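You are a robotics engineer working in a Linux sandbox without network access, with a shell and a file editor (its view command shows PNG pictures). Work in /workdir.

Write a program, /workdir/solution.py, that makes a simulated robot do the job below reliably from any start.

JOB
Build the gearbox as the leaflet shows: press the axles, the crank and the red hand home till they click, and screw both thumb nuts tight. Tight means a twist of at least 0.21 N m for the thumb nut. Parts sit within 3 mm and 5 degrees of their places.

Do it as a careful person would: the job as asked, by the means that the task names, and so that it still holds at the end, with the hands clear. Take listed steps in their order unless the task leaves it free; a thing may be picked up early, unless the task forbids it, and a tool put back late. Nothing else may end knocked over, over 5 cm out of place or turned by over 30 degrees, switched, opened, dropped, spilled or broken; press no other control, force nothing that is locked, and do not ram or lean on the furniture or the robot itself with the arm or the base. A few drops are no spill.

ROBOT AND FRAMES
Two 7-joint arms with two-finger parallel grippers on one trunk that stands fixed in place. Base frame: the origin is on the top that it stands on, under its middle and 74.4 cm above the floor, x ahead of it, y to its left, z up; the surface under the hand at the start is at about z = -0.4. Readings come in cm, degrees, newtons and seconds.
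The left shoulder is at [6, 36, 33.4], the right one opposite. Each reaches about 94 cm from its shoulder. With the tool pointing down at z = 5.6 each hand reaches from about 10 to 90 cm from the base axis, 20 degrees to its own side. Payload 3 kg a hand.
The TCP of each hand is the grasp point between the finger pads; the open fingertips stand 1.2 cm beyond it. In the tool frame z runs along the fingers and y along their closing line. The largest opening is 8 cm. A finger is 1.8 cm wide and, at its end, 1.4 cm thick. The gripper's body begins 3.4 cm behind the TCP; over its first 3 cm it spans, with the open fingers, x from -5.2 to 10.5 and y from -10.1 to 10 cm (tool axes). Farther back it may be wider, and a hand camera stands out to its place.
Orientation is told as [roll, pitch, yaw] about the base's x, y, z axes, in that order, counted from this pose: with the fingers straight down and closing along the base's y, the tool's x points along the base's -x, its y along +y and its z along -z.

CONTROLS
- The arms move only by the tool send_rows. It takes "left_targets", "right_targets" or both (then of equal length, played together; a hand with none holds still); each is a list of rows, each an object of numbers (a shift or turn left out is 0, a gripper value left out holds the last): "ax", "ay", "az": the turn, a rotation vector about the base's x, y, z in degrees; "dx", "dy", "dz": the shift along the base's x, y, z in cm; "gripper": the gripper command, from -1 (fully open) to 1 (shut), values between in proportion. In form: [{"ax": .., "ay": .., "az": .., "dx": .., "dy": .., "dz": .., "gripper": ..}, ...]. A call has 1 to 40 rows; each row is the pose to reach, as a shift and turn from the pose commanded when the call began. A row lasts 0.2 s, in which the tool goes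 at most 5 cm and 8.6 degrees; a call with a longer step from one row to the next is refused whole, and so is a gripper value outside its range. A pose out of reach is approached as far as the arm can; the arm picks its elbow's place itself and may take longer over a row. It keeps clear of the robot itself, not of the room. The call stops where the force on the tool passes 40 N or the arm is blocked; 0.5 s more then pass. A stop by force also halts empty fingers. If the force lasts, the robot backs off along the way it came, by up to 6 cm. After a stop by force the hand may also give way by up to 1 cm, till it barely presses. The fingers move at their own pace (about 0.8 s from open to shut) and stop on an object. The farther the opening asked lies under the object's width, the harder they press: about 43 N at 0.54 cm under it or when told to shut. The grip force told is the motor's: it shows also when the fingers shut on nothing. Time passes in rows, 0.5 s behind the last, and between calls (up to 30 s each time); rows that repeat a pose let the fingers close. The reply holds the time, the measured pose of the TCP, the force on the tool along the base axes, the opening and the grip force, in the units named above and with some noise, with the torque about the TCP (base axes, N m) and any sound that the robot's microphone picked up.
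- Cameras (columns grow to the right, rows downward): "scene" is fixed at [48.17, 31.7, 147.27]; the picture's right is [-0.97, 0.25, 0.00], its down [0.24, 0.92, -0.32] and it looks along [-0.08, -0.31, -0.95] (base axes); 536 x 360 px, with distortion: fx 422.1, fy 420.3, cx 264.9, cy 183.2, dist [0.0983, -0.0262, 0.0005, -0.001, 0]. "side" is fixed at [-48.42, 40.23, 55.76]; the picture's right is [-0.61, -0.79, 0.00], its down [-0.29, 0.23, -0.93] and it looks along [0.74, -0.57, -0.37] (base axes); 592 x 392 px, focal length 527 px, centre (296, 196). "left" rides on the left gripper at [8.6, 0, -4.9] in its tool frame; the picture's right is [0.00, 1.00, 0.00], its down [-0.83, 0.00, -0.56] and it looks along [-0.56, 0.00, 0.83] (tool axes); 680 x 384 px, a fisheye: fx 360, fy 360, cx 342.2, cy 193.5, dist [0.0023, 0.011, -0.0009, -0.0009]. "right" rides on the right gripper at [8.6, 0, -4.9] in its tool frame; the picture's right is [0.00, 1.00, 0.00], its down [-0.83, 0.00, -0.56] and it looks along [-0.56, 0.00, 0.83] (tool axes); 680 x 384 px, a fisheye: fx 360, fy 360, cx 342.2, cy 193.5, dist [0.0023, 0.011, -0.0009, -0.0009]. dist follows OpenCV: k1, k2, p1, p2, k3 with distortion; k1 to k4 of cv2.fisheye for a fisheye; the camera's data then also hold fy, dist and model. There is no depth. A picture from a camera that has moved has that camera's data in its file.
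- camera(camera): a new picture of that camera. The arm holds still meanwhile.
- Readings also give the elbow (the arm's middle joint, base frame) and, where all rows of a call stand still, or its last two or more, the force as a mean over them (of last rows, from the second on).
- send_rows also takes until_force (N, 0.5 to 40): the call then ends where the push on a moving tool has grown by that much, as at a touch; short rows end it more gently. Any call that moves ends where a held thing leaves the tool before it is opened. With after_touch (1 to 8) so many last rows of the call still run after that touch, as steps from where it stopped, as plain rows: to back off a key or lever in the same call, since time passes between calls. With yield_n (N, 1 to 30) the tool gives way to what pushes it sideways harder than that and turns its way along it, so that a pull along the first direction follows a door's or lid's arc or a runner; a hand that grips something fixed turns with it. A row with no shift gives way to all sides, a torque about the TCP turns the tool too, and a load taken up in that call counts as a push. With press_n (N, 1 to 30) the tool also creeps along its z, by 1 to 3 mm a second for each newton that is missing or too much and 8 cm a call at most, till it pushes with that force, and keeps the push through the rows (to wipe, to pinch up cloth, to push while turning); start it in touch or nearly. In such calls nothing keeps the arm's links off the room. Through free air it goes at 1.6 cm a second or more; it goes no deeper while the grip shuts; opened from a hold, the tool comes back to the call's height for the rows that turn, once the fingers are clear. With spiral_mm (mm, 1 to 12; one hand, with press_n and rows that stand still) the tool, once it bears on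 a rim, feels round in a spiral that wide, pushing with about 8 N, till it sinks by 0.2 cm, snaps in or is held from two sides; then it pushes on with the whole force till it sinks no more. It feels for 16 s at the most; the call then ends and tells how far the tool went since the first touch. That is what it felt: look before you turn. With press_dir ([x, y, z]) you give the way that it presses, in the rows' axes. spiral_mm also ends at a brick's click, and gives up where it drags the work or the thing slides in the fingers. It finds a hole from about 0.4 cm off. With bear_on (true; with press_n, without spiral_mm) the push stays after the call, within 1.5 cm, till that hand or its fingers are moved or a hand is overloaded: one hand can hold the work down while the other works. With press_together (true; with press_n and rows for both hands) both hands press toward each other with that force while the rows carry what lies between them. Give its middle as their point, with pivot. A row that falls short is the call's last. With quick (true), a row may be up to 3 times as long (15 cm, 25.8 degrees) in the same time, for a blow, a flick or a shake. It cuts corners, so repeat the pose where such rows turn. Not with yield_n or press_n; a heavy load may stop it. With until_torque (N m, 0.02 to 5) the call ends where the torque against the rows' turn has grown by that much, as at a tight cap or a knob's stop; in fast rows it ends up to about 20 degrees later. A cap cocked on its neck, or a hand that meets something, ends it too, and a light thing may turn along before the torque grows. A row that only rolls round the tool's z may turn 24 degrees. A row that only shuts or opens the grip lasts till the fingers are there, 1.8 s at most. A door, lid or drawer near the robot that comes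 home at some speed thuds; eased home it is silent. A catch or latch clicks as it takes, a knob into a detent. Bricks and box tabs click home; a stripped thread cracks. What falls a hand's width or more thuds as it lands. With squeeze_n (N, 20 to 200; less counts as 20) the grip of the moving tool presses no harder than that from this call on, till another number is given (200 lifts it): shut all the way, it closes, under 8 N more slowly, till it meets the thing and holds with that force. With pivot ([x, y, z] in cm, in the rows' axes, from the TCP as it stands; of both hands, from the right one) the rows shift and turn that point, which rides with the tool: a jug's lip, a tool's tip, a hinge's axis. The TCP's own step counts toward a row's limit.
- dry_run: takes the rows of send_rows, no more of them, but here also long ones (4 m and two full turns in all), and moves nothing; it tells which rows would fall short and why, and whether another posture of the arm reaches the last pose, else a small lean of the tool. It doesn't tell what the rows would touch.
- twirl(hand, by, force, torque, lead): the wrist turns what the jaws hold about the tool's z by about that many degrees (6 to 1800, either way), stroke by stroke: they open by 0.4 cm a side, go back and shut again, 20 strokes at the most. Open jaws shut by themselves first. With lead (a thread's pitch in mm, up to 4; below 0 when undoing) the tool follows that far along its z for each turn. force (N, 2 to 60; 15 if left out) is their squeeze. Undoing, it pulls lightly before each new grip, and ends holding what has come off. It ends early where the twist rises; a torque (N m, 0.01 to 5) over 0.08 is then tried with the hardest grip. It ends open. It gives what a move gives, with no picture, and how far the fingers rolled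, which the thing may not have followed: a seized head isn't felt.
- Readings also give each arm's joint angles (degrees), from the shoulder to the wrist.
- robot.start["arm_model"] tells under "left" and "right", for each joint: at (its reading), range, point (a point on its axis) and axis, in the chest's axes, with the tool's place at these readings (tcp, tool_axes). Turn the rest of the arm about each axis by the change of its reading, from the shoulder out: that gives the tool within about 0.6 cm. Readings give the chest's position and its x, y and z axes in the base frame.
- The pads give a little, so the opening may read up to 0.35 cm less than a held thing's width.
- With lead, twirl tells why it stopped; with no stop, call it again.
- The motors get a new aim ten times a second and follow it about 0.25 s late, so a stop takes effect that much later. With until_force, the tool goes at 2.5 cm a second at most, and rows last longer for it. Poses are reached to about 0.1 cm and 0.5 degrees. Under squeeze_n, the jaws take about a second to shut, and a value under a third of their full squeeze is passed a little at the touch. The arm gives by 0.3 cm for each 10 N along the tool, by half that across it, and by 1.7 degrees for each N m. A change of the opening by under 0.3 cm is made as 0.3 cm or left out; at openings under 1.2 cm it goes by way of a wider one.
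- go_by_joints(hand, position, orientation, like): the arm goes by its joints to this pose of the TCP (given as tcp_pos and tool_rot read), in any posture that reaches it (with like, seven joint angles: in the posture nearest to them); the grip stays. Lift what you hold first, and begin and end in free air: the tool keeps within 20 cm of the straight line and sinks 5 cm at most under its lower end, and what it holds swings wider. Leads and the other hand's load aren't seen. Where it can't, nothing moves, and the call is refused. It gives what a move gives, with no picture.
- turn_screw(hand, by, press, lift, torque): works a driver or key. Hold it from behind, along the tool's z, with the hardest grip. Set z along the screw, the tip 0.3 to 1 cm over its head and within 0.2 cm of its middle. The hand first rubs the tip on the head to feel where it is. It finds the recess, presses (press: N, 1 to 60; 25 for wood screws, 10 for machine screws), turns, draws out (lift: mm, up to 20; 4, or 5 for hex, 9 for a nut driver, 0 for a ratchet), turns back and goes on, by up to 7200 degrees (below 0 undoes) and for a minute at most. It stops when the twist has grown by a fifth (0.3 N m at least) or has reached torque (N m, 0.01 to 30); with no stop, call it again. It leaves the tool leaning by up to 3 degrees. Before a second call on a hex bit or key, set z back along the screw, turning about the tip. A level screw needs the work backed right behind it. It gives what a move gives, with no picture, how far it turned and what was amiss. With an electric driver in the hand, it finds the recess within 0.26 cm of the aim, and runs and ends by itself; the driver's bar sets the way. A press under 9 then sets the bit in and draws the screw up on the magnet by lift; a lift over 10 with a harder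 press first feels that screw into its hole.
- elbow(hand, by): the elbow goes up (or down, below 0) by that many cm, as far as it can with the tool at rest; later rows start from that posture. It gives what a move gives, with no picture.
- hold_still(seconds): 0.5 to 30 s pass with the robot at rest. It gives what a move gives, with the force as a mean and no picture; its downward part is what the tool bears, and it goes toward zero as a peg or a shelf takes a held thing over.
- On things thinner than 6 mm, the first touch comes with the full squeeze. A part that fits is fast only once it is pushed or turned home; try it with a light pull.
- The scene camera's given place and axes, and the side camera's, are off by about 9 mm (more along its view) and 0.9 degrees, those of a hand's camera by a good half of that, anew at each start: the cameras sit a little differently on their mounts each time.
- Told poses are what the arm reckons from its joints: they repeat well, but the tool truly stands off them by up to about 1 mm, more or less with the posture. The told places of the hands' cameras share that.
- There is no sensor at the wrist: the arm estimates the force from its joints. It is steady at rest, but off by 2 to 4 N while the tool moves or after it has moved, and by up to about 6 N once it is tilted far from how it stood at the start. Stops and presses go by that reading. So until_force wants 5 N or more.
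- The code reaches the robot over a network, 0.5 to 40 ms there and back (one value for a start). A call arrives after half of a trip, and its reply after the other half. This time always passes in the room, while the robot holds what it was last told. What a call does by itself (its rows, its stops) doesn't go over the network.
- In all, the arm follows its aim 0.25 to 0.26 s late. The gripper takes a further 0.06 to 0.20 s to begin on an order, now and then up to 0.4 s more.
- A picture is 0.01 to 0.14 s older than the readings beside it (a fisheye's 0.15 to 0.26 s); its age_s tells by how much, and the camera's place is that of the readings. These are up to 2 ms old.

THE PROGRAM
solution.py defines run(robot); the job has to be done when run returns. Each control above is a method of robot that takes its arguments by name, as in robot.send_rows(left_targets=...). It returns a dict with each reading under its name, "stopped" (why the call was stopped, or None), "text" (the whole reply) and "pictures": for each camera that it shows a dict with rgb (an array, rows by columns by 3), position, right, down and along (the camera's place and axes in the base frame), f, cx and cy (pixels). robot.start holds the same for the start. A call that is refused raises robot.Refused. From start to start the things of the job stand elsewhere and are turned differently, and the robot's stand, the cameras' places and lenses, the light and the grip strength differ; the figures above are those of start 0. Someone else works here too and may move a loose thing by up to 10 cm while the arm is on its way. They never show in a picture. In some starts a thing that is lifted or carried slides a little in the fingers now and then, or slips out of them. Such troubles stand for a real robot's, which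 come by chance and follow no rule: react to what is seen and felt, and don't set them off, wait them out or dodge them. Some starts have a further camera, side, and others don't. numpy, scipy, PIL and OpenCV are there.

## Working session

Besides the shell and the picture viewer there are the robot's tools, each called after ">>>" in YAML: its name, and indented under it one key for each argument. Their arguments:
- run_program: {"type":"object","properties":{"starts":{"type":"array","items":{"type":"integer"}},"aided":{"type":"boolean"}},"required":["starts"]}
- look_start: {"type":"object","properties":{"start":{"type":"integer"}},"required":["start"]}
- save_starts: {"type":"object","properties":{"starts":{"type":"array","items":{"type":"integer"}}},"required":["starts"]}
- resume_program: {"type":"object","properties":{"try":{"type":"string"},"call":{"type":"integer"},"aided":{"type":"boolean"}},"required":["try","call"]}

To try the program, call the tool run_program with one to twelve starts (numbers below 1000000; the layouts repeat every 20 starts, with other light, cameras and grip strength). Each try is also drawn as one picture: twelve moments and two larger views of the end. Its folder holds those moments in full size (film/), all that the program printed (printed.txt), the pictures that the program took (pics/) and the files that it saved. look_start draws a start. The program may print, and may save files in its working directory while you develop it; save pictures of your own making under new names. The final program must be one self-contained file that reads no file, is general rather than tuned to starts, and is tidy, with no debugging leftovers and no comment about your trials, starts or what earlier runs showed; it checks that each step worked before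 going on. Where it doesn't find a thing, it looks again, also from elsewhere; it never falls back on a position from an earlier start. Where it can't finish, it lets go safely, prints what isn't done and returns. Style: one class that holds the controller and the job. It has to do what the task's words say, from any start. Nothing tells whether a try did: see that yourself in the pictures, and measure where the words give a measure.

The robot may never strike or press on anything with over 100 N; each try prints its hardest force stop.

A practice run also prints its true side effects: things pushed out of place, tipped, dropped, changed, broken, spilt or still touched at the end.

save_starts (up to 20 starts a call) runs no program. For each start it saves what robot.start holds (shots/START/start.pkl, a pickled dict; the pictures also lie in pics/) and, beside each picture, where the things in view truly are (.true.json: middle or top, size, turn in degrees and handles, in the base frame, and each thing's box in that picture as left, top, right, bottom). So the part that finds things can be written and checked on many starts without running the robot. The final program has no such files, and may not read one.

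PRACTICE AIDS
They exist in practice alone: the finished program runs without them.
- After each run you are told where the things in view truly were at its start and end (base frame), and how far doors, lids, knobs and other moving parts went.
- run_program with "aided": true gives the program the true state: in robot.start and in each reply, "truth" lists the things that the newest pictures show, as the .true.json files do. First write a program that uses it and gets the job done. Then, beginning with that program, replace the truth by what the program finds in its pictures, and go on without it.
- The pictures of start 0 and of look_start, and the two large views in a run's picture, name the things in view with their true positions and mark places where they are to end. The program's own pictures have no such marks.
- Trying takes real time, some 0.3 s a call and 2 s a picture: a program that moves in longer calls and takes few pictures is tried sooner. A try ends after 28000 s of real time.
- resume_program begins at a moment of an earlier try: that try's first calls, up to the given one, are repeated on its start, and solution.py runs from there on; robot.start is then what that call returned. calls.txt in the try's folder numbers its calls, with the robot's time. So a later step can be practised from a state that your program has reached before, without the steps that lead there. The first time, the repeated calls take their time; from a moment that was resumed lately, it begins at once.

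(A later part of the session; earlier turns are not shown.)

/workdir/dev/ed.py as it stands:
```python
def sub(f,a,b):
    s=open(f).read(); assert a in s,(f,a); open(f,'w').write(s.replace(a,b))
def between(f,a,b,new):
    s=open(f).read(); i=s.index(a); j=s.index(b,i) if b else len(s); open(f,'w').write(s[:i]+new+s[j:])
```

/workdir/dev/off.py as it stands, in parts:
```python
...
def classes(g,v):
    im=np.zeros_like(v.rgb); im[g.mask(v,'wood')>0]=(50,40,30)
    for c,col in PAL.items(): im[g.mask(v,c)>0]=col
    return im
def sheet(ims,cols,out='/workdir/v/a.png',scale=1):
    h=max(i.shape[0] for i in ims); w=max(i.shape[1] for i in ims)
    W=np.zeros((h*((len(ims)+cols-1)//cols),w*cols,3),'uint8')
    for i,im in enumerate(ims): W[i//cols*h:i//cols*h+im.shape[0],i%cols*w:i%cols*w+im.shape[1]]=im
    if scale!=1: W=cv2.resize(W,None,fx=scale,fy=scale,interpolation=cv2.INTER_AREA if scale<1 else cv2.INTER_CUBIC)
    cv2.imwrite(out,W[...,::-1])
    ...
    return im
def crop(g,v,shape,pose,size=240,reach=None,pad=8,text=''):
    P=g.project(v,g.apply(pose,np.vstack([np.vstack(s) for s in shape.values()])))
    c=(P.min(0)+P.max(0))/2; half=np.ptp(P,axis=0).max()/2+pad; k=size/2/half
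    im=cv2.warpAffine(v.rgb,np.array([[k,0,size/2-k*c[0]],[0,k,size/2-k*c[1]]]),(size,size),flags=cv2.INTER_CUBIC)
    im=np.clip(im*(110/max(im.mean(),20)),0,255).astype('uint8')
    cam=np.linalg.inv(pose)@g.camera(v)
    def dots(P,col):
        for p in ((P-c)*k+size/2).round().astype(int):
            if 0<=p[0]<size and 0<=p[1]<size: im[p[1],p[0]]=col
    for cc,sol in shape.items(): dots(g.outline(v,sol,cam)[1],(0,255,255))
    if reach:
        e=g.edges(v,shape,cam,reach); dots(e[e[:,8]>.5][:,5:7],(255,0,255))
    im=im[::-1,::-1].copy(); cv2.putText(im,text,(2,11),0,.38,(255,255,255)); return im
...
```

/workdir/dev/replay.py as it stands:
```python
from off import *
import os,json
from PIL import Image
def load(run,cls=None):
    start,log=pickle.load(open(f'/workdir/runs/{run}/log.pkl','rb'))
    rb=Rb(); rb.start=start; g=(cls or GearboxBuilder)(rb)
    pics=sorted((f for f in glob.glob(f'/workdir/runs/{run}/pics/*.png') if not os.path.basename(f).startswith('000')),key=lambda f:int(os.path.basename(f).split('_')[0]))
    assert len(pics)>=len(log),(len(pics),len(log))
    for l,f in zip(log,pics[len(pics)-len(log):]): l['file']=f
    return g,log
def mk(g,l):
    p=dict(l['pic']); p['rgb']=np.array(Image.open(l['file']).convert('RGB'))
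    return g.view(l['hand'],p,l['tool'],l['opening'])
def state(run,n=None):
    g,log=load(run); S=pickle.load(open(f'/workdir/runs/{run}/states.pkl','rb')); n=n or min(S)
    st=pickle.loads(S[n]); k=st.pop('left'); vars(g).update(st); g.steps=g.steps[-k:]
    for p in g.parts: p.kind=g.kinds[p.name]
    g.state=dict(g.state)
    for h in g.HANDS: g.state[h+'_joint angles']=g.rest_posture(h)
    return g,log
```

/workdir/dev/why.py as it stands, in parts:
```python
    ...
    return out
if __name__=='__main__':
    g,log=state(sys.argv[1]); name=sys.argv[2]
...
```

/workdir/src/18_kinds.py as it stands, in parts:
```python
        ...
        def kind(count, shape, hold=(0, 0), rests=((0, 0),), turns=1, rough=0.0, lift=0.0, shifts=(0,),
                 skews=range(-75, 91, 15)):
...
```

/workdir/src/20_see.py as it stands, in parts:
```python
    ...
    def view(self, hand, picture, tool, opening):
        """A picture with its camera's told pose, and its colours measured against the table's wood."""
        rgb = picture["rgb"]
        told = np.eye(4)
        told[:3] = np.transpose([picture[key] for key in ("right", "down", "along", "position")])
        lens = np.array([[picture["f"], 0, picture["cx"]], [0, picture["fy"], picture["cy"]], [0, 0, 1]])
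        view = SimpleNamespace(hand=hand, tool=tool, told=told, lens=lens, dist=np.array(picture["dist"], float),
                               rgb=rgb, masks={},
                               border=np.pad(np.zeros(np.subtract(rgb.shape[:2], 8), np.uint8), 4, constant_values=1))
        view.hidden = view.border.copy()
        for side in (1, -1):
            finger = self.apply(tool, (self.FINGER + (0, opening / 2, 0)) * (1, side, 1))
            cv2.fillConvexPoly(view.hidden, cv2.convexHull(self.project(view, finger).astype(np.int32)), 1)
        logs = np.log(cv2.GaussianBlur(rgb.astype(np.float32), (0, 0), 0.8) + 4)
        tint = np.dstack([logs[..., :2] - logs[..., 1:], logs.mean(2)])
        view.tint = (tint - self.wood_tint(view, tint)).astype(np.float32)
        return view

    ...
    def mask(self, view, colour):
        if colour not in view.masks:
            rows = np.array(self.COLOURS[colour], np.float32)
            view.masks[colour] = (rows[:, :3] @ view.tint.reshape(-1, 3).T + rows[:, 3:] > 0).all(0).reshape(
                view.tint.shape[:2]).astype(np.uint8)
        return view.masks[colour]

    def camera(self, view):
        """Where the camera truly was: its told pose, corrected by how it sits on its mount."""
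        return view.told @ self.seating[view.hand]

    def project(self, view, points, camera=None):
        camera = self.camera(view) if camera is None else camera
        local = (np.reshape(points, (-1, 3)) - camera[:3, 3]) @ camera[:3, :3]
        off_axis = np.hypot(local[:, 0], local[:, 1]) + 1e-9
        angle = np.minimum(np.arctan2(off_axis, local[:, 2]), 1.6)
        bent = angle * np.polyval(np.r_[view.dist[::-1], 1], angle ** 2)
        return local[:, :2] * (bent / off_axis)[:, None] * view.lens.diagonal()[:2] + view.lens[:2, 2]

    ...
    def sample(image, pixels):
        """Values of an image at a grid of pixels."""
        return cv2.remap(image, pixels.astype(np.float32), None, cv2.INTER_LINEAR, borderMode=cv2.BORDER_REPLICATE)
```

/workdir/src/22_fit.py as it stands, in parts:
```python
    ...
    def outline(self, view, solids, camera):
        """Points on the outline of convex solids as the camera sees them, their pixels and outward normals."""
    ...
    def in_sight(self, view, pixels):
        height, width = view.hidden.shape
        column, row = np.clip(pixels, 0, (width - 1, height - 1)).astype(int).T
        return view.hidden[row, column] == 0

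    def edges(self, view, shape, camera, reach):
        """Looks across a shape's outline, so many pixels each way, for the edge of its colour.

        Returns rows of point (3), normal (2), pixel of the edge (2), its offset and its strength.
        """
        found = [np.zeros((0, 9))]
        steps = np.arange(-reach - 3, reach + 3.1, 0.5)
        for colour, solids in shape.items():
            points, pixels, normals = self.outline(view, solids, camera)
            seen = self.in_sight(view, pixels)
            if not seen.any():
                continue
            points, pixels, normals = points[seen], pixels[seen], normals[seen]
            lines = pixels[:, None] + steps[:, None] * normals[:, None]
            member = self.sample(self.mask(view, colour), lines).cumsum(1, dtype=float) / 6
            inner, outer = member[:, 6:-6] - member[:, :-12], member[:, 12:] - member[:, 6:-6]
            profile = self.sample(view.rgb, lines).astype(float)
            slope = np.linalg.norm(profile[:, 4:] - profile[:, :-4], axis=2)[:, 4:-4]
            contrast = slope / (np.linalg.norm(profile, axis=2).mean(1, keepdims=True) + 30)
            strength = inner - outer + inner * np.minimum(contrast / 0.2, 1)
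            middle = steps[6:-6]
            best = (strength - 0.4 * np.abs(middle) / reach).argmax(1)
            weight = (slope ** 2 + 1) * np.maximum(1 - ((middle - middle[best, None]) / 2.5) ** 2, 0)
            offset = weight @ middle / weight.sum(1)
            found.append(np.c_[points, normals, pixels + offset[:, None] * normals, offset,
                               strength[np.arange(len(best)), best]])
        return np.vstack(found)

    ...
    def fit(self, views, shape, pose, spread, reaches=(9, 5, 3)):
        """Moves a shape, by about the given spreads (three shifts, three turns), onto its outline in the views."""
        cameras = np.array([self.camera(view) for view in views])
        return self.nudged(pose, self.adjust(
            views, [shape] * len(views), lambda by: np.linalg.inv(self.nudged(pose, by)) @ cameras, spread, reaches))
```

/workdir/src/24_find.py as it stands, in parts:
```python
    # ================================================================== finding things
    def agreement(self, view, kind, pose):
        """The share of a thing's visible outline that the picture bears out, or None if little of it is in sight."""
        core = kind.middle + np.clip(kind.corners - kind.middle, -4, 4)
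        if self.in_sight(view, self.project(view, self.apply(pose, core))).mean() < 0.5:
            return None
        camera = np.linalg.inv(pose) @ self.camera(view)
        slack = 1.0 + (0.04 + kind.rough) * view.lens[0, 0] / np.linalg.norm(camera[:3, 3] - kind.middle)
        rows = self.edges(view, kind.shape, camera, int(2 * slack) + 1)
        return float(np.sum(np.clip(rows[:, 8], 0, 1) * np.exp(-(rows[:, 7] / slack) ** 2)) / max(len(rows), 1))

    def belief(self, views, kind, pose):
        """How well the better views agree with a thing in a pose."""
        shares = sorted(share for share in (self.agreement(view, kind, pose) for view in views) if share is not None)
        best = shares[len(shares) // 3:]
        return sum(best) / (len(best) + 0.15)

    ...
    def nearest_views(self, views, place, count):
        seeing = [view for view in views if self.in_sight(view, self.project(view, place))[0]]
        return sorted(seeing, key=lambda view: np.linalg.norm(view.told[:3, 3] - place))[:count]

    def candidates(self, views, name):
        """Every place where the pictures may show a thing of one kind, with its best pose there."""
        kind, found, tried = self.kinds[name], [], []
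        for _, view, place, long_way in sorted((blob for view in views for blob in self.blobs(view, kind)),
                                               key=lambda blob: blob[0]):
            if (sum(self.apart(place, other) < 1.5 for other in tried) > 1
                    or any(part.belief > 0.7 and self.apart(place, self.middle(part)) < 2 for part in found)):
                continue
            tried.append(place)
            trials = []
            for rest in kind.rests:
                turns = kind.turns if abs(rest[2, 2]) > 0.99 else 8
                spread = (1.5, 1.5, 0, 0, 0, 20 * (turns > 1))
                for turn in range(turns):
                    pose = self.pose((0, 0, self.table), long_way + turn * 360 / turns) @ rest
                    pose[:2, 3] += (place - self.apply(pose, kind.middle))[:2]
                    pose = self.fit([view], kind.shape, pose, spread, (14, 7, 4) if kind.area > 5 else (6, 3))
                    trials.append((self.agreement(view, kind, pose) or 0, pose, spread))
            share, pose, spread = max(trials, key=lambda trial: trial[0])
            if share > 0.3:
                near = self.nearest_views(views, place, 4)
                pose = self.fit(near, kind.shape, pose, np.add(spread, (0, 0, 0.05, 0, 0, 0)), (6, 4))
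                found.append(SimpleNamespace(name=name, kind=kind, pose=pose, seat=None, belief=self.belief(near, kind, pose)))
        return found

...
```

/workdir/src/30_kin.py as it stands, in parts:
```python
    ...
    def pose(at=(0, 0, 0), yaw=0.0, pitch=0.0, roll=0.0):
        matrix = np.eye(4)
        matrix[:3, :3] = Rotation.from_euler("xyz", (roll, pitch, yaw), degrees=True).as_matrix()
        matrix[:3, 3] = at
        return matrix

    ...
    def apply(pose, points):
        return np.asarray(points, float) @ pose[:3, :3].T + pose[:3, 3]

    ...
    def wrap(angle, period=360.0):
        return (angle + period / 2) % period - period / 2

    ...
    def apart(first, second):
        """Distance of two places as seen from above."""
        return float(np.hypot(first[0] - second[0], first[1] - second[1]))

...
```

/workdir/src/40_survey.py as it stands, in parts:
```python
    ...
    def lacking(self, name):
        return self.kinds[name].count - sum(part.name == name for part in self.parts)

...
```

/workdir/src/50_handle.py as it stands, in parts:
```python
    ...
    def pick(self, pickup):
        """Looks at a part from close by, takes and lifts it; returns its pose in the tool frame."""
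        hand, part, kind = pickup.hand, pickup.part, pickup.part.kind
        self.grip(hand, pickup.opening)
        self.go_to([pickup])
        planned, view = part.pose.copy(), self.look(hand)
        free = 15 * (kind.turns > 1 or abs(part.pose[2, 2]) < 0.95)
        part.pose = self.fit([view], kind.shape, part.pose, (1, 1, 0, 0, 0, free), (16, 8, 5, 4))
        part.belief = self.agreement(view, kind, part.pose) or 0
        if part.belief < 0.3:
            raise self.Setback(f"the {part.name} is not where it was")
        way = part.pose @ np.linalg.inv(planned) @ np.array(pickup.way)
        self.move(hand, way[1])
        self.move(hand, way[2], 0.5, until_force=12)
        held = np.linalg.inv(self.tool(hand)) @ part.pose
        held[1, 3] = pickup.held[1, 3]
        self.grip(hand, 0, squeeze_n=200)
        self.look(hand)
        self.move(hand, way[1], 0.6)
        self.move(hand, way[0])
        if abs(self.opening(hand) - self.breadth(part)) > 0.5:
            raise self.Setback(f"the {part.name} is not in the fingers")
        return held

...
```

```bash
cd /workdir/dev && cat >> replay.py <<'E'
SURV=sorted(os.path.basename(d) for d in glob.glob('/workdir/runs/02[78]_start*'))
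TN={'gearbox base':'base','short brass collar':'short collar','medium brass collar':'medium collar','tall brass collar':'tall collar','input pinion':'pinion','output gear':'green gear','pillar sleeve':'sleeve','wooden bridge':'bridge','scale ring':'ring','steel axle':'axle','thumb nut':'nut','indicator hand':'red hand','crank':'crank','axle holder':'holder','leaflet':'leaflet'}
def tname(t): return TN.get(t['name']) or ('white gear' if t['size'][2]>4 else 'blue gear')
def truth(log): return [(tname(t),np.array(t['centre']),t) for t in {(t['name'],round(t['centre'][0]),round(t['centre'][1])):t for l in log for t in l['truth'] or []}.values()]
def report(g,T):
    out=[]
    for name,c,t in T:
        d=min([g.apart(p.pose[:3,3],c) for p in g.parts if p.name==name]+[99])
        if d>.45: out.append(f'{name}@{c[:2].round()} {d:.1f}')
    out+=[f'lack {n}' for n in ('nut','crank','red hand','holder') if g.lacking(n)]
    return out,[f'{p.name} {p.belief:.2f}' for p in g.parts if p.belief<.5 and p.name!='axle']
E
python3 - <<'E'
from replay import *
for r in SURV:
    g,log=state(r); T=truth(log); b=[t for t in T if t[0]=='base'][0]
    print(r[9:],len(log),(g.base.pose[:3,3]-b[1]+(0,0,5.4)).round(2),*report(g,T))
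E
grep -h INSPECT ../runs/02[78]_start*/printed.txt | grep " 0$"; grep -c REFUSED ../runs/02[78]_start*/printed.txt | grep -v :0; grep -l Traceback ../runs/02[78]_start*/printed.txt; grep -h "END" ../runs/02[78]_start*/printed.txt | tr '\n' ' '
```

```text
20 46 [0.   0.02 0.04] ['short collar@[  8. -51.] 14.5', 'tall collar@[ 22. -49.] 99.0', 'axle@[30. 15.] 0.5', 'axle@[34.  9.] 0.5'] ['short collar 0.44']
21 44 [ 0.01 -0.1  -0.02] ['short collar@[ 19. -37.] 20.4', 'medium collar@[ 35. -24.] 18.3', 'tall collar@[ 16. -26.] 99.0'] ['sleeve 0.48']
22 46 [ 0.    0.01 -0.02] ['short collar@[ 58. -43.] 16.3', 'medium collar@[ 44. -32.] 24.5', 'tall collar@[ 32. -53.] 99.0', 'axle@[17. 12.] 0.5', 'axle@[17.  8.] 0.5', 'axle@[17.  4.] 0.5', 'axle@[18. -0.] 0.5'] []
23 43 [ 0.01 -0.01 -0.11] ['short collar@[ 32. -12.] 8.2', 'tall collar@[ 36. -35.] 27.4'] ['tall collar 0.44']
24 43 [-0.03 -0.07  0.  ] ['short collar@[ 20. -31.] 12.9', 'medium collar@[ 33. -29.] 99.0'] ['sleeve 0.50']
25 42 [0.05 0.01 0.02] ['sleeve@[ 22. -15.] 79.0'] []
26 43 [-0.02 -0.09  0.03] ['short collar@[ 43. -20.] 7.4', 'medium collar@[38. 11.] 99.0'] ['base 0.45']
27 43 [-0.1  -0.01  0.08] ['short collar@[ 13. -22.] 11.1', 'tall collar@[ 30. -17.] 99.0'] ['sleeve 0.49']
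28 43 [ 0.04 -0.07 -0.03] ['short collar@[39. -6.] 27.4', 'medium collar@[ 27. -31.] 42.9', 'tall collar@[22. 12.] 36.5'] ['tall collar 0.44']
30 43 [ 0.01 -0.05  0.03] [] []
31 37 [-0.02  0.04  0.08] ['short collar@[13. 28.] 46.0', 'short collar@[ 8. 19.] 35.6', 'medium collar@[-11. -11.] 30.5', 'tall collar@[ 6. 14.] 99.0', 'sleeve@[ -0. -15.] 81.0', 'axle@[52. 46.] 0.5'] ['short collar 0.47']
32 43 [ 0.07  0.06 -0.  ] ['short collar@[21. 24.] 9.3', 'medium collar@[20. 15.] 44.6', 'tall collar@[60. -5.] 15.2'] ['tall collar 0.44']
33 43 [ 0.1   0.   -0.03] ['short collar@[48. -6.] 16.5', 'medium collar@[ 16. -26.] 38.6', 'sleeve@[23. 28.] 54.5', 'axle@[26. 50.] 0.6', 'axle@[27. 46.] 0.6', 'axle@[27. 42.] 0.7'] ['medium collar 0.41']
34 45 [ 0.01 -0.04 -0.04] ['axle@[19. 35.] 0.5'] []
35 44 [0.01 0.04 0.24] ['short collar@[  2. -20.] 31.6', 'short collar@[ 27. -16.] 22.7', 'medium collar@[ 25. -41.] 24.7', 'tall collar@[ 43. -33.] 99.0', 'blue gear@[19. 49.] 0.6', 'sleeve@[46.  0.] 0.5', 'sleeve@[ 21. -16.] 29.7', 'axle@[23. 37.] 0.9', 'axle@[23. 33.] 0.8', 'axle@[23. 29.] 0.8'] ['nut 0.47', 'medium collar 0.46']
36 45 [ 0.   -0.06  0.09] ['medium collar@[ 14. -28.] 99.0'] ['base 0.50', 'sleeve 0.46', 'sleeve 0.43']
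37 43 [-0.02  0.04  0.04] ['medium collar@[17. -0.] 46.9', 'tall collar@[ 58. -22.] 46.7', 'axle@[21. 47.] 0.6', 'axle@[22. 43.] 0.5', 'axle@[23. 39.] 0.5'] ['sleeve 0.49', 'tall collar 0.41']
38 45 [-0.11  0.05  0.02] ['short collar@[ 20. -27.] 21.0', 'medium collar@[ 19. -55.] 20.9', 'tall collar@[ 29. -36.] 99.0'] ['sleeve 0.45']
39 45 [-0.04 -0.09 -0.06] ['short collar@[ 26. -35.] 9.7', 'medium collar@[ 14. -17.] 99.0'] []
INSPECT nut [-12.33   6.65   0.71] 0
../runs/027_start31/printed.txt:1
../runs/027_start32/printed.txt:1
../runs/028_start36/printed.txt:2
END real 267 END real 286 END real 260 END real 282 END real 257 END real 267 END real 257 END real 275 END real 261 END real 274 END real 320 END real 285 END real 234 END real 273 END real 262 END real 279 END real 236 END real 268 END real 256 
```

```bash
cd /workdir/dev && cat >> off.py <<'E'
def crop2(g,v,shape,pose,size=120,text='',pad=8,reach=None):
    u=SimpleNamespace(**{**vars(v),'rgb':classes(g,v)}); return np.vstack([crop(g,v,{},pose,size,None,pad,text,shape),crop(g,u,shape,pose,size,None,pad,gain=False)])
E
python3 - <<'E'
exec(open('ed.py').read())
sub('off.py',"def crop(g,v,shape,pose,size=240,reach=None,pad=8,text=''):\n    P=g.project(v,g.apply(pose,np.vstack([np.vstack(s) for s in shape.values()])))","def crop(g,v,shape,pose,size=240,reach=None,pad=8,text='',frame=None,gain=True):\n    P=g.project(v,g.apply(pose,np.vstack([np.vstack(s) for s in (frame or shape).values()])))")
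sub('off.py',"    im=np.clip(im*(110/max(im.mean(),20)),0,255).astype('uint8')\n    cam=","    if gain: im=np.clip(im*(110/max(im.mean(),20)),0,255).astype('uint8')\n    cam=")
E
python3 - <<'E'
from replay import *
ims=[]
for r in SURV[:19:2]:
    g,log=state(r); T=truth(log); V=[mk(g,l) for l in log]; S=[v for v,l in zip(V,log) if not l['cur']]
    for name,c,t in [t for t in T if t[0] in('tall collar','medium collar')]:
        pose=g.pose((*c[:2],g.table)); k=g.kinds[name]
        for v in g.nearest_views(S,c,1)+g.nearest_views(V,c,1):
            ims.append(crop2(g,v,k.shape,pose,110,f'{r[9:]} {g.agreement(v,k,pose) or 0:.2f}'))
sheet(ims,12)
E
```

```text
(no output)
```

View /workdir/v/a.png

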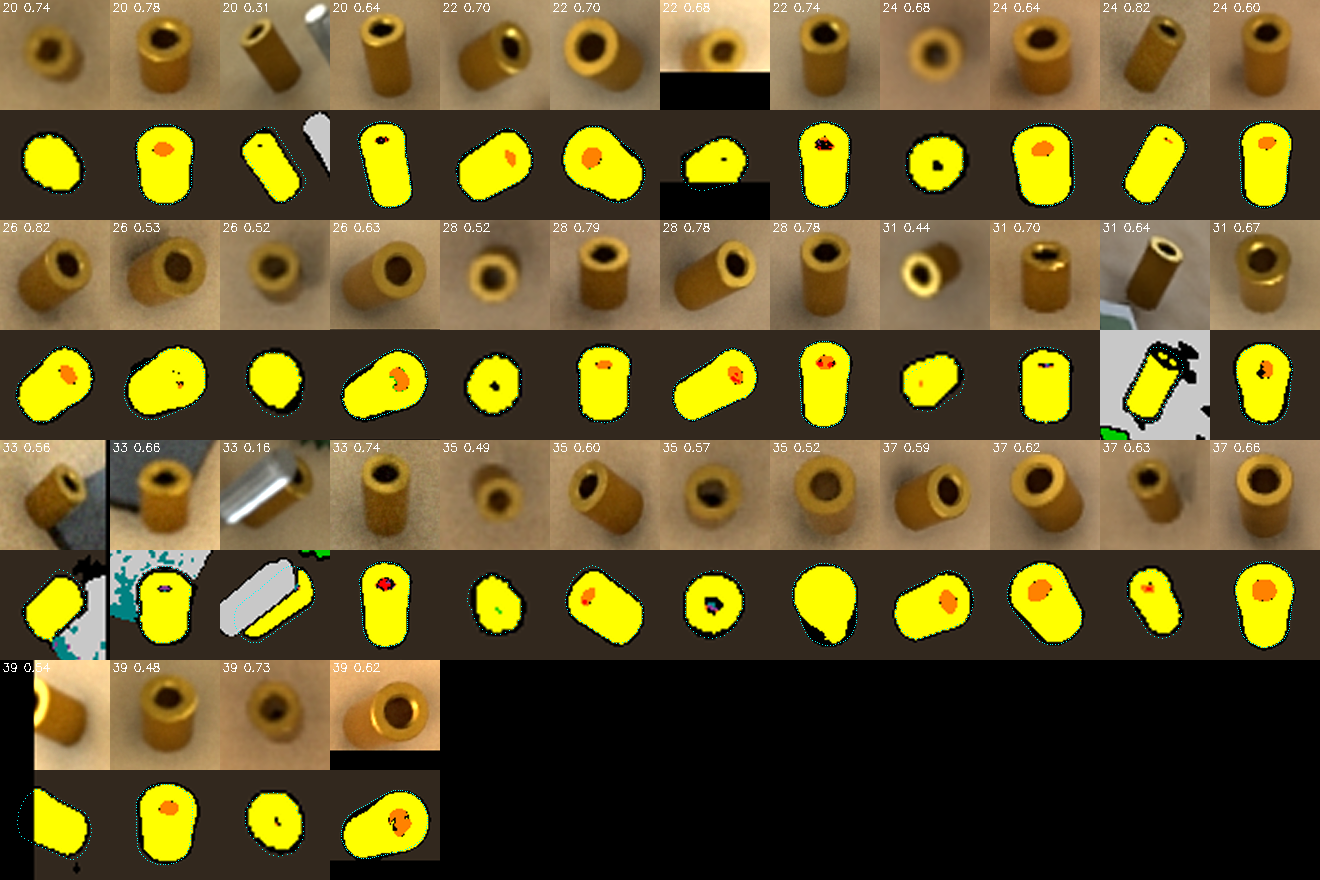

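```bash
cd /workdir/dev && cat > t_iou.py <<'E'
from replay import *
from multiprocessing import Pool
def overlap(g,view,shape,pose):
    out=[]
    for colour,solids in shape.items():
        pix=[g.project(view,g.apply(pose,s)) for s in solids]
        sil=np.zeros_like(view.hidden)
        for p in pix: cv2.fillConvexPoly(sil,cv2.convexHull((p*16).astype(np.int32)),1,shift=4)
        area=sil.sum(); 
        if not area: return None
        pad=int(2+.15*area**.5); x,y,w,h=cv2.boundingRect(sil); W=np.s_[max(y-pad,0):y+h+pad,max(x-pad,0):x+w+pad]
        sil=sil[W]; m=g.mask(view,colour)[W]>0; seen=view.hidden[W]==0
        inner=(cv2.distanceTransform(sil,cv2.DIST_L2,3)>1.5)&seen; d=cv2.distanceTransform(1-sil,cv2.DIST_L2,3); outer=(d>0)&(d<pad)&seen
        if g.in_sight(view,np.vstack(pix)).mean()<.7: return None
        out.append((m[inner].sum(),inner.sum()+2*m[outer].sum()))
    a,b=np.sum(out,0); return a/max(b,1)
def one(r):
    g,log=state(r); T=truth(log); V=[mk(g,l) for l in log]; S=[v for v,l in zip(V,log) if not l['cur']]; out=[];offs=[]
    for name,c,t in [t for t in T if 'collar' in t[0]]:
        row=[]
        for views in (g.nearest_views(S,c,6),g.nearest_views(V,c,2)):
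            sc=[];ag=[]
            for n in ('short collar','medium collar','tall collar'):
                k=g.kinds[n]; pose=g.pose((*c[:2],g.table))
                if views: pose=g.fit(views,k.shape,pose,(1,1,.05,0,0,0),(9,5,3))
                sc.append(np.mean([x for x in [overlap(g,v,k.shape,pose) for v in views] if x is not None] or [0]))
                ag.append(np.mean([x for x in [g.agreement(v,k,pose) for v in views] if x is not None] or [0]))
                if n==name:
                    for v in views:
                        e=g.edges(v,k.shape,np.linalg.inv(pose)@g.camera(v),3); e=e[e[:,8]>.5]
                        if len(e)>10: offs.append((np.linalg.norm(v.told[:3,3]-c),np.median(e[:,7])))
            i=['short','medium','tall'].index(name.split()[0])
            row+=[len(views),sc[i],sc[i]-max(sc[:i]+sc[i+1:]),ag[i],ag[i]-max(ag[:i]+ag[i+1:])]
        out.append([int(r[9:]),i]+row)
    return out,offs
if __name__=='__main__':
    R=Pool(2).map(one,SURV); A=np.array(sum([r[0] for r in R],[])); O=np.array(sum([r[1] for r in R],[]))
    print(np.quantile(A[:,2:],[0,.03,.1,.25,.5],axis=0).round(2)); print(A[(A[:,4]<.04)|(A[:,9]<.04)].round(2))
    for lo in range(15,70,10): print(lo,np.quantile(O[(O[:,0]>lo)&(O[:,0]<lo+10),1],[.1,.5,.9]))
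E
OMP_NUM_THREADS=1 python3 t_iou.py
```

```text
[[ 4.    0.65  0.1   0.29 -0.11  2.    0.7   0.11  0.39 -0.09]
 [ 6.    0.7   0.13  0.33 -0.08  2.    0.78  0.16  0.55 -0.02]
 [ 6.    0.79  0.16  0.49 -0.05  2.    0.86  0.2   0.69  0.06]
 [ 6.    0.89  0.19  0.58  0.01  2.    0.88  0.22  0.72  0.11]
 [ 6.    0.92  0.23  0.64  0.1   2.    0.91  0.24  0.76  0.22]]
[]
15 [-0.893 -0.744 -0.538]
25 [-1.077 -0.685 -0.493]
35 [-1.266 -0.797 -0.477]
45 [-1.298 -0.903 -0.461]
55 [-1.011 -0.804 -0.463]
65 [-1.284 -0.974  0.309]
```

```bash
cd /workdir/dev && python3 - <<'E'
exec(open('ed.py').read())
sub('../src/22_fit.py','''            profile = self.sample(view.rgb, lines).astype(float)
''','''            profile = self.sample(view.light, lines)
''')
sub('../src/22_fit.py','+ 30)\n            strength = inner - outer + inner * np.minimum(contrast / 0.2, 1)','+ 10)\n            strength = inner - outer + inner * np.minimum(contrast / 0.4, 1)')
sub('../src/22_fit.py','weight = (slope ** 2 + 1)','weight = (slope ** 2 + 0.1)')
sub('../src/20_see.py','rgb=rgb, masks={},','rgb=rgb, light=255 * (rgb / np.float32(255)) ** 2.2, masks={},')
E
OMP_NUM_THREADS=1 python3 t_iou.py; python3 - <<'E'
from replay import *
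g,log=state('026_start10'); ims=[]
for l in log:
    if l['n'] in (82,93):
        v=mk(g,l); row=[v.rgb]
        logs=lambda a:np.log(a.astype(np.float32)+4)
        d=np.linalg.norm(logs(cv2.GaussianBlur(v.rgb,(0,0),1))-logs(cv2.medianBlur(v.rgb,61)),axis=2)
        d=cv2.morphologyEx(d,cv2.MORPH_CLOSE,np.ones((7,7)))
        row.append(np.dstack([(d>.2)*255,g.mask(v,'neutral')*120,g.mask(v,'grey')*120]).astype('uint8'))
        ims+=[r[::-1,::-1] for r in row]
sheet(ims,2)
E
```

```text
[[ 4.    0.64  0.11  0.29 -0.1   2.    0.69  0.12  0.36 -0.09]
 [ 6.    0.72  0.13  0.32 -0.06  2.    0.78  0.17  0.57 -0.01]
 [ 6.    0.79  0.16  0.49 -0.04  2.    0.86  0.2   0.67  0.05]
 [ 6.    0.89  0.19  0.59  0.    2.    0.88  0.22  0.72  0.11]
 [ 6.    0.91  0.22  0.65  0.11  2.    0.9   0.24  0.77  0.22]]
[]
15 [-0.937 -0.648 -0.4  ]
25 [-0.92  -0.582 -0.31 ]
35 [-1.332 -0.745 -0.346]
45 [-1.486 -0.717 -0.323]
55 [-0.762 -0.557 -0.265]
65 [-1.639 -0.709  0.347]
```

View /workdir/v/a.png

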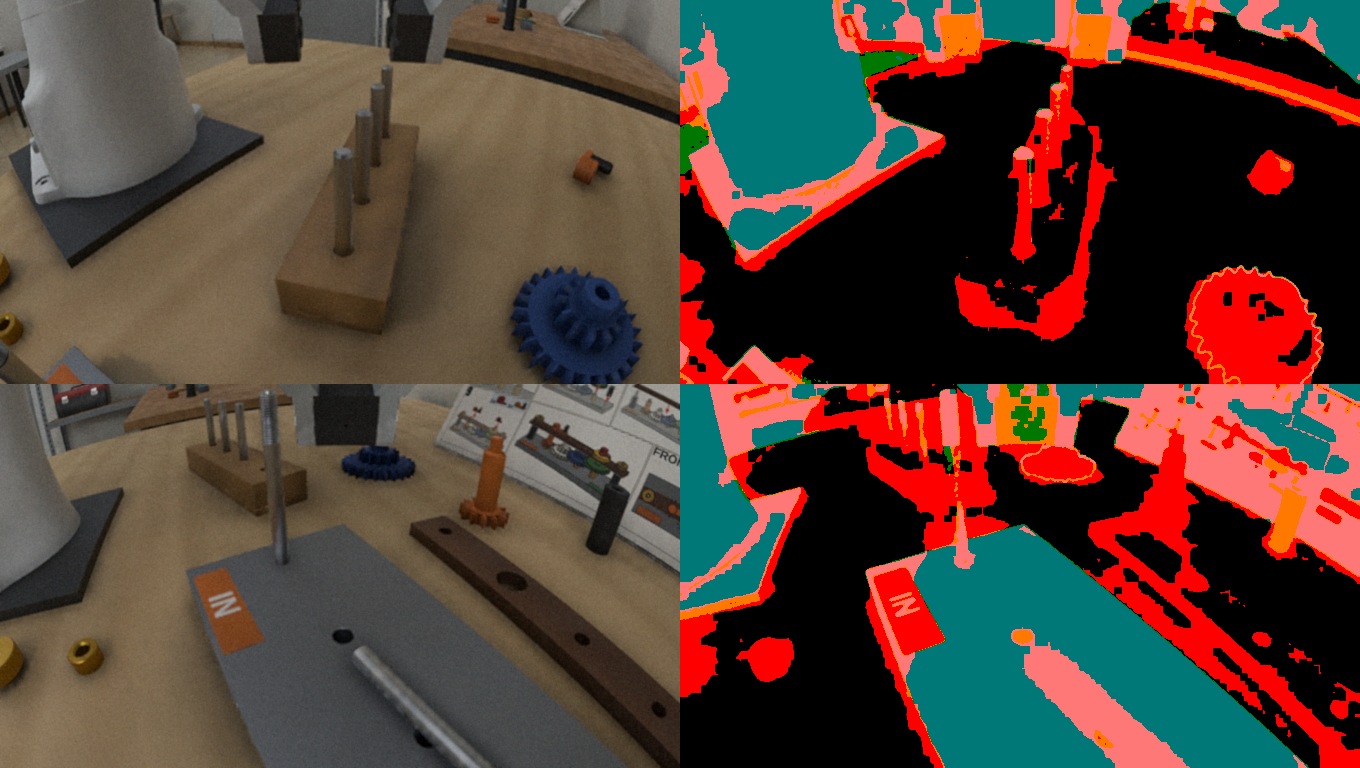

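```bash
cd /workdir/dev && python3 - <<'E'
exec(open('ed.py').read())
sub('../src/22_fit.py','''            profile = self.sample(view.light, lines)
''','''            profile = self.sample(view.rgb, lines).astype(float)
''')
sub('../src/22_fit.py','+ 10)\n            strength = inner - outer + inner * np.minimum(contrast / 0.4, 1)','+ 30)\n            strength = inner - outer + inner * np.minimum(contrast / 0.2, 1)')
sub('../src/22_fit.py','weight = (slope ** 2 + 0.1)','weight = (slope ** 2 + 1)')
sub('../src/20_see.py','rgb=rgb, light=255 * (rgb / np.float32(255)) ** 2.2, masks={},','rgb=rgb, masks={},')
between('../src/24_find.py','    def agreement','    def belief','''    def agreement(self, view, shape, pose):
        """How well a silhouette covers a patch of its colours, from 0 to 1, or None if little of it is in sight."""
        corners = self.apply(pose, np.vstack([np.vstack(solids) for solids in shape.values()]))
        middle = (corners.min(0) + corners.max(0)) / 2
        if self.in_sight(view, self.project(view, middle + np.clip(corners - middle, -4, 4))).mean() < 0.6:
            return None
        pixels = self.project(view, corners)
        rim = int(2 + 0.15 * min(*cv2.minAreaRect(pixels.astype(np.float32))[1], 80))
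        left, top = np.maximum(pixels.min(0) - rim, 0).astype(int)
        window = np.s_[top:int(pixels[:, 1].max()) + rim, left:int(pixels[:, 0].max()) + rim]
        seen = view.hidden[window] == 0
        covers = {colour: np.zeros(seen.shape, np.uint8) for colour in shape if colour != "any"}
        for colour, cover in covers.items():
            for solid in shape[colour]:
                ring = self.outline(view, [solid], np.linalg.inv(pose) @ self.camera(view))[1]
                cv2.fillPoly(cover, [((ring - (left, top)) * 16).astype(np.int32)], 1, shift=4)
        layers = sum(covers.values())
        beyond = cv2.distanceTransform((layers == 0).astype(np.uint8), cv2.DIST_L2, 3)
        shares = []
        for colour, cover in covers.items():
            mask = (self.mask(view, colour)[window] > 0) & seen
            inside = (cv2.erode(cover, None) > 0) & seen
            spill = mask[(beyond > 0) & (beyond < rim)].sum() * (not shares)
            if inside.any():
                shares.append(mask[inside].sum() / ((inside & (mask | (layers == 1))).sum() + 2 * spill + 1))
        return float(np.mean(shares + shares[:1])) if shares else None

''')
sub('../src/24_find.py','self.agreement(view, kind, pose)','self.agreement(view, kind.shape, pose)')
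sub('../src/24_find.py','near = self.nearest_views(views, place, 4)','near = self.nearest_views(views, place, 6)')
sub('../src/24_find.py','shares[len(shares) // 3:]','shares[len(shares) // 4:]')
sub('../src/50_handle.py','self.agreement(view, kind, part.pose)','self.agreement(view, kind.shape, part.pose)')
E
cat > t_id.py <<'E'
from replay import *
from multiprocessing import Pool
def one(r):
    g,log=state(r); T=truth(log); S=[mk(g,l) for l in log if not l['cur']][4:]; t0=time.time()
    old={p.name:p for p in g.parts}
    found=sorted((p for n in g.kinds if n!='axle' for p in g.candidates(S,n)),key=lambda p:-p.belief)
    g.parts=[]; false=[]; seen=[]
    for p in found:
        if not any(g.apart(g.middle(p),g.middle(o))<1.5 for o in seen):
            seen.append(p); (g.parts if g.lacking(p.name) else false).append(p)
    out=report(g,[t for t in T if t[0]!='axle'])[0]
    return r,g.parts,false,out,time.time()-t0
if __name__=='__main__':
    R=Pool(2).map(one,[r for r in SURV if len(sys.argv)<2 or r[9:] in sys.argv[1:]]); B={}
    for r,P,F,out,t in R:
        print(r[9:],f'{t:.0f}s',out,'low',[f'{p.name}{p.pose[:2,3].round()} {p.belief:.2f}' for p in P if p.belief<.65],'false',[f'{p.name}{p.pose[:2,3].round()} {p.belief:.2f}' for p in F if p.belief>.5])
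        for p in P: B.setdefault(p.name,[]).append(p.belief)
    print({k:(round(min(v),2),round(float(np.median(v)),2)) for k,v in B.items()})
    pickle.dump(R,open('/workdir/data/id.pkl','wb'))
E
export OMP_NUM_THREADS=1; python3 t_id.py
```

```text
20 5s [] low [] false ['bridge[ 43. -22.] 0.79', 'bridge[ 42. -11.] 0.77', 'bridge[42. -8.] 0.76', 'bridge[ 43. -26.] 0.74', 'holder[35.  7.] 0.69', 'base[ 33. -20.] 0.54', 'base[ 23. -23.] 0.53', 'white gear[27. -5.] 0.51']
21 5s ['bridge@[40. -4.] 0.9'] low [] false ['bridge[40. -8.] 0.81', 'bridge[ 40. -10.] 0.80', 'holder[25. 35.] 0.68', 'bridge[41.  6.] 0.64', 'bridge[41.  7.] 0.61', 'pinion[11. 27.] 0.52', 'sleeve[-33.  27.] 0.52']
22 5s [] low [] false ['bridge[ 42. -10.] 0.88', 'bridge[ 42. -14.] 0.86', 'bridge[42. -7.] 0.86', 'bridge[ 42. -16.] 0.82', 'bridge[ 42. -19.] 0.76', 'bridge[ 42. -21.] 0.74', 'holder[17.  3.] 0.67', 'white gear[ 5. 42.] 0.57', 'white gear[32. -9.] 0.54', 'white gear[31. -8.] 0.51']
23 4s [] low [] false ['bridge[44. 18.] 0.80', 'bridge[44. 24.] 0.78', 'bridge[44. 29.] 0.77', 'bridge[44. 12.] 0.68', 'holder[27. 48.] 0.66', 'bridge[44. 10.] 0.66', 'bridge[44.  9.] 0.64', 'holder[ 20. 110.] 0.61', 'base[37. 53.] 0.54', 'white gear[12. 29.] 0.53', 'medium collar[ 53. -13.] 0.51']
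24 5s [] low [] false ['bridge[42. 11.] 0.87', 'bridge[41.  6.] 0.85', 'bridge[42. 15.] 0.85', 'bridge[43. 21.] 0.77', 'base[22. 27.] 0.63']
25 4s [] low [] false ['bridge[45. 21.] 0.81', 'bridge[46. 28.] 0.78', 'bridge[45. 18.] 0.75', 'bridge[45. 14.] 0.75', 'bridge[46. 34.] 0.71', 'sleeve[ 67. 104.] 0.68']
26 5s [] low [] false ['bridge[45. 30.] 0.75', 'bridge[44. 13.] 0.73', 'bridge[44. 11.] 0.70', 'base[23.  1.] 0.58', 'holder[26. 37.] 0.57']
27 5s [] low [] false ['bridge[39. 16.] 0.83', 'bridge[40. 12.] 0.83', 'bridge[39. 31.] 0.75', 'holder[26. 52.] 0.65', 'white gear[-12.   9.] 0.53', 'white gear[33.  8.] 0.50']
28 4s [] low [] false ['bridge[41. 23.] 0.86', 'bridge[42. 12.] 0.86', 'bridge[42. 16.] 0.86', 'bridge[41. 26.] 0.79', 'bridge[41. 29.] 0.75', 'bridge[41. 33.] 0.70', 'base[34. 15.] 0.53']
30 5s [] low [] false ['bridge[41. 14.] 0.79', 'bridge[41. 16.] 0.77', 'bridge[42.  3.] 0.76', 'bridge[42.  1.] 0.75', 'bridge[41. 19.] 0.74', 'holder[ 18. 104.] 0.62']
31 4s [] low [] false ['bridge[39. 13.] 0.87', 'bridge[42. 20.] 0.84', 'bridge[44. 23.] 0.81', 'bridge[38. 11.] 0.80', 'bridge[37.  8.] 0.76', 'bridge[45. 26.] 0.76', 'holder[45. 41.] 0.68', 'base[-21. -12.] 0.57', 'base[42. 15.] 0.56']
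32 5s [] low [] false ['bridge[47. 18.] 0.85', 'bridge[48. 21.] 0.82', 'bridge[45. 10.] 0.81', 'bridge[49. 24.] 0.74', 'base[15. 33.] 0.72', 'sleeve[69. 99.] 0.51']
33 5s ['bridge@[41. 10.] 1.9'] low [] false ['bridge[41. 15.] 0.82', 'bridge[42.  8.] 0.81', 'bridge[42.  4.] 0.72', 'bridge[42.  1.] 0.71', 'white gear[12. 30.] 0.55', 'white gear[0. 2.] 0.53', 'tall collar[31. 11.] 0.52']
34 5s [] low [] false ['bridge[ 55. -17.] 0.84', 'bridge[ 65. -13.] 0.79', 'bridge[ 51. -18.] 0.76', 'bridge[ 48. -19.] 0.71', 'base[16.  4.] 0.63', 'sleeve[-39. -20.] 0.54', 'white gear[10. 30.] 0.52', 'white gear[ 4. 29.] 0.51']
35 6s ['blue gear@[19. 49.] 0.5'] low [] false ['bridge[40.  1.] 0.84', 'bridge[40.  8.] 0.79', 'bridge[41. -4.] 0.75', 'bridge[40. 11.] 0.73', 'bridge[41. -8.] 0.71', 'bridge[39. 15.] 0.68', 'holder[24. 36.] 0.53', 'white gear[28.  1.] 0.51', 'white gear[-0.  1.] 0.51', 'white gear[13. 42.] 0.51']
36 5s ['medium collar@[ 14. -28.] 28.6'] low ['medium collar[ 43. -24.] 0.48'] false ['bridge[39.  9.] 0.82', 'bridge[39. 13.] 0.81', 'bridge[38. -6.] 0.74', 'bridge[38. -9.] 0.70', 'short collar[ 14. -29.] 0.64']
37 6s [] low [] false ['bridge[40. 10.] 0.85', 'bridge[40.  5.] 0.79', 'bridge[41.  2.] 0.78', 'bridge[40. 18.] 0.77', 'bridge[40. 21.] 0.76']
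38 6s [] low [] false ['bridge[37. -0.] 0.83', 'bridge[37. -8.] 0.82', 'bridge[37.  4.] 0.82', 'bridge[37.  6.] 0.76', 'bridge[ 38. -13.] 0.72', 'bridge[ 38. -16.] 0.69', 'holder[22. 18.] 0.53', 'white gear[0. 2.] 0.52']
39 4s ['bridge@[13. 10.] 6.0'] low [] false ['bridge[14.  8.] 0.82', 'bridge[12. 20.] 0.81', 'white gear[12. 29.] 0.54', 'white gear[ 12. -30.] 0.51']
{'nut': (0.71, 0.95), 'base': (0.93, 0.97), 'crank': (0.73, 0.85), 'ring': (0.87, 0.91), 'medium collar': (0.48, 0.91), 'blue gear': (0.8, 0.92), 'green gear': (0.81, 0.92), 'short collar': (0.65, 0.9), 'tall collar': (0.87, 0.91), 'red hand': (0.79, 0.9), 'white gear': (0.69, 0.88), 'bridge': (0.83, 0.88), 'pinion': (0.79, 0.9), 'sleeve': (0.7, 0.81), 'holder': (0.77, 0.8)}
```

```bash
cd /workdir/dev && python3 - <<'E'
from replay import *
R=pickle.load(open('/workdir/data/id.pkl','rb')); ims=[]; D=[]
for r,P,F,out,t in R:
    g,log=state(r); T=truth(log); h=[p for p in P if p.name=='holder'][0]
    A=np.array([g.apply(np.linalg.inv(h.pose),t[1]) for t in T if t[0]=='axle']); s=np.sign(h.pose[1,0])
    D.append((int(r[9:]),s*g.wrap(A[:,0]-2,4).mean(),s*A[:,1].mean()))
    if r[9:] in('20','33','35'):
        v=mk(g,[l for l in log if l['cur']=='holder'][0]); ims.append(crop2(g,v,h.kind.shape,h.pose,250,r[9:],20))
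    if r[9:]=='36':
        c=[t[1] for t in T if t[0]=='medium collar'][0]; V=[mk(g,l) for l in log]
        W=[crop2(g,v,g.kinds['medium collar'].shape,g.pose((*c[:2],g.table)),125,pad=15) for v in g.nearest_views(V,c,8)]
        ims+=[np.vstack([np.hstack(W[i:i+2]),np.hstack(W[i+2:i+4])]) for i in (0,4)]
print(np.array(D).T.round(2)); sheet(ims,5)
E
```

```text
[[20.   21.   22.   23.   24.   25.   26.   27.   28.   30.   31.   32.   33.   34.   35.   36.   37.   38.   39.  ]
 [ 0.4   0.39  0.36  0.26  0.49  0.17  0.42 -0.03  0.03  0.11  0.22  0.38 -0.58  0.39  0.57  0.38  0.08  0.31  0.5 ]
 [ 0.09  0.12  0.16  0.04  0.05 -0.    0.12 -0.01  0.08 -0.02 -0.03  0.1   0.14  0.17  0.4   0.07 -0.03 -0.12 -0.01]]
```

View /workdir/v/a.png

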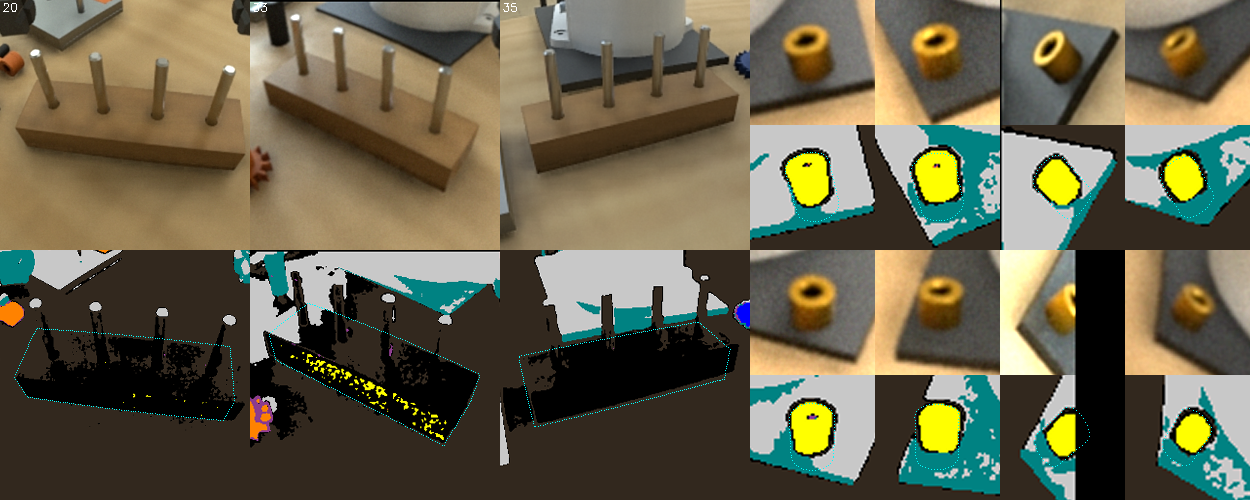

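```bash
cd /workdir/dev && python3 - <<'E'
from replay import *
ims=[]
def top(g,v,c,h,half=16,k=8):
    X,Y=np.meshgrid(np.arange(half,-half,-1/k),np.arange(half,-half,-1/k),indexing='ij')
    im=g.sample(v.rgb,g.project(v,np.dstack([X+c[0],Y+c[1],X*0+h])).reshape(*X.shape,2)); im=np.clip(im*(110/im.mean()),0,255).astype('uint8')
    im[k::5*k,::4]=(255,0,0); im[::4,k::5*k]=(255,0,0); return im
for r in SURV:
    g,log=state(r); T=truth(log)
    for n,c,t in T:
        if abs(abs(c[1])-36)<12.5 and c[0]<18.5 and n!='axle': print(r,n,c)
    if r[9:] in('31','36','32','33'):
        V=[mk(g,l) for l in log]; s=1 if r[9:] in('31','32') else -1
        for c in ((13,27*s,0),(10,46*s,0)): ims.append(top(g,g.nearest_views(V,np.array(c),1)[0],(6,36*s),g.table+1))
sheet(ims,4)
E
```

```text
027_start20 pinion [ 13.9 -24.    2.8]
027_start21 tall collar [ 16.5 -26.2   0.8]
027_start27 blue gear [12.1 47.3  1.2]
027_start31 short collar [13.3 28.   0.2]
027_start32 sleeve [16.7 27.3  2.3]
028_start33 medium collar [ 15.6 -26.5   0.5]
028_start36 medium collar [ 14.4 -28.5   0.5]
028_start39 sleeve [ 18.4 -30.7   1.9]
```

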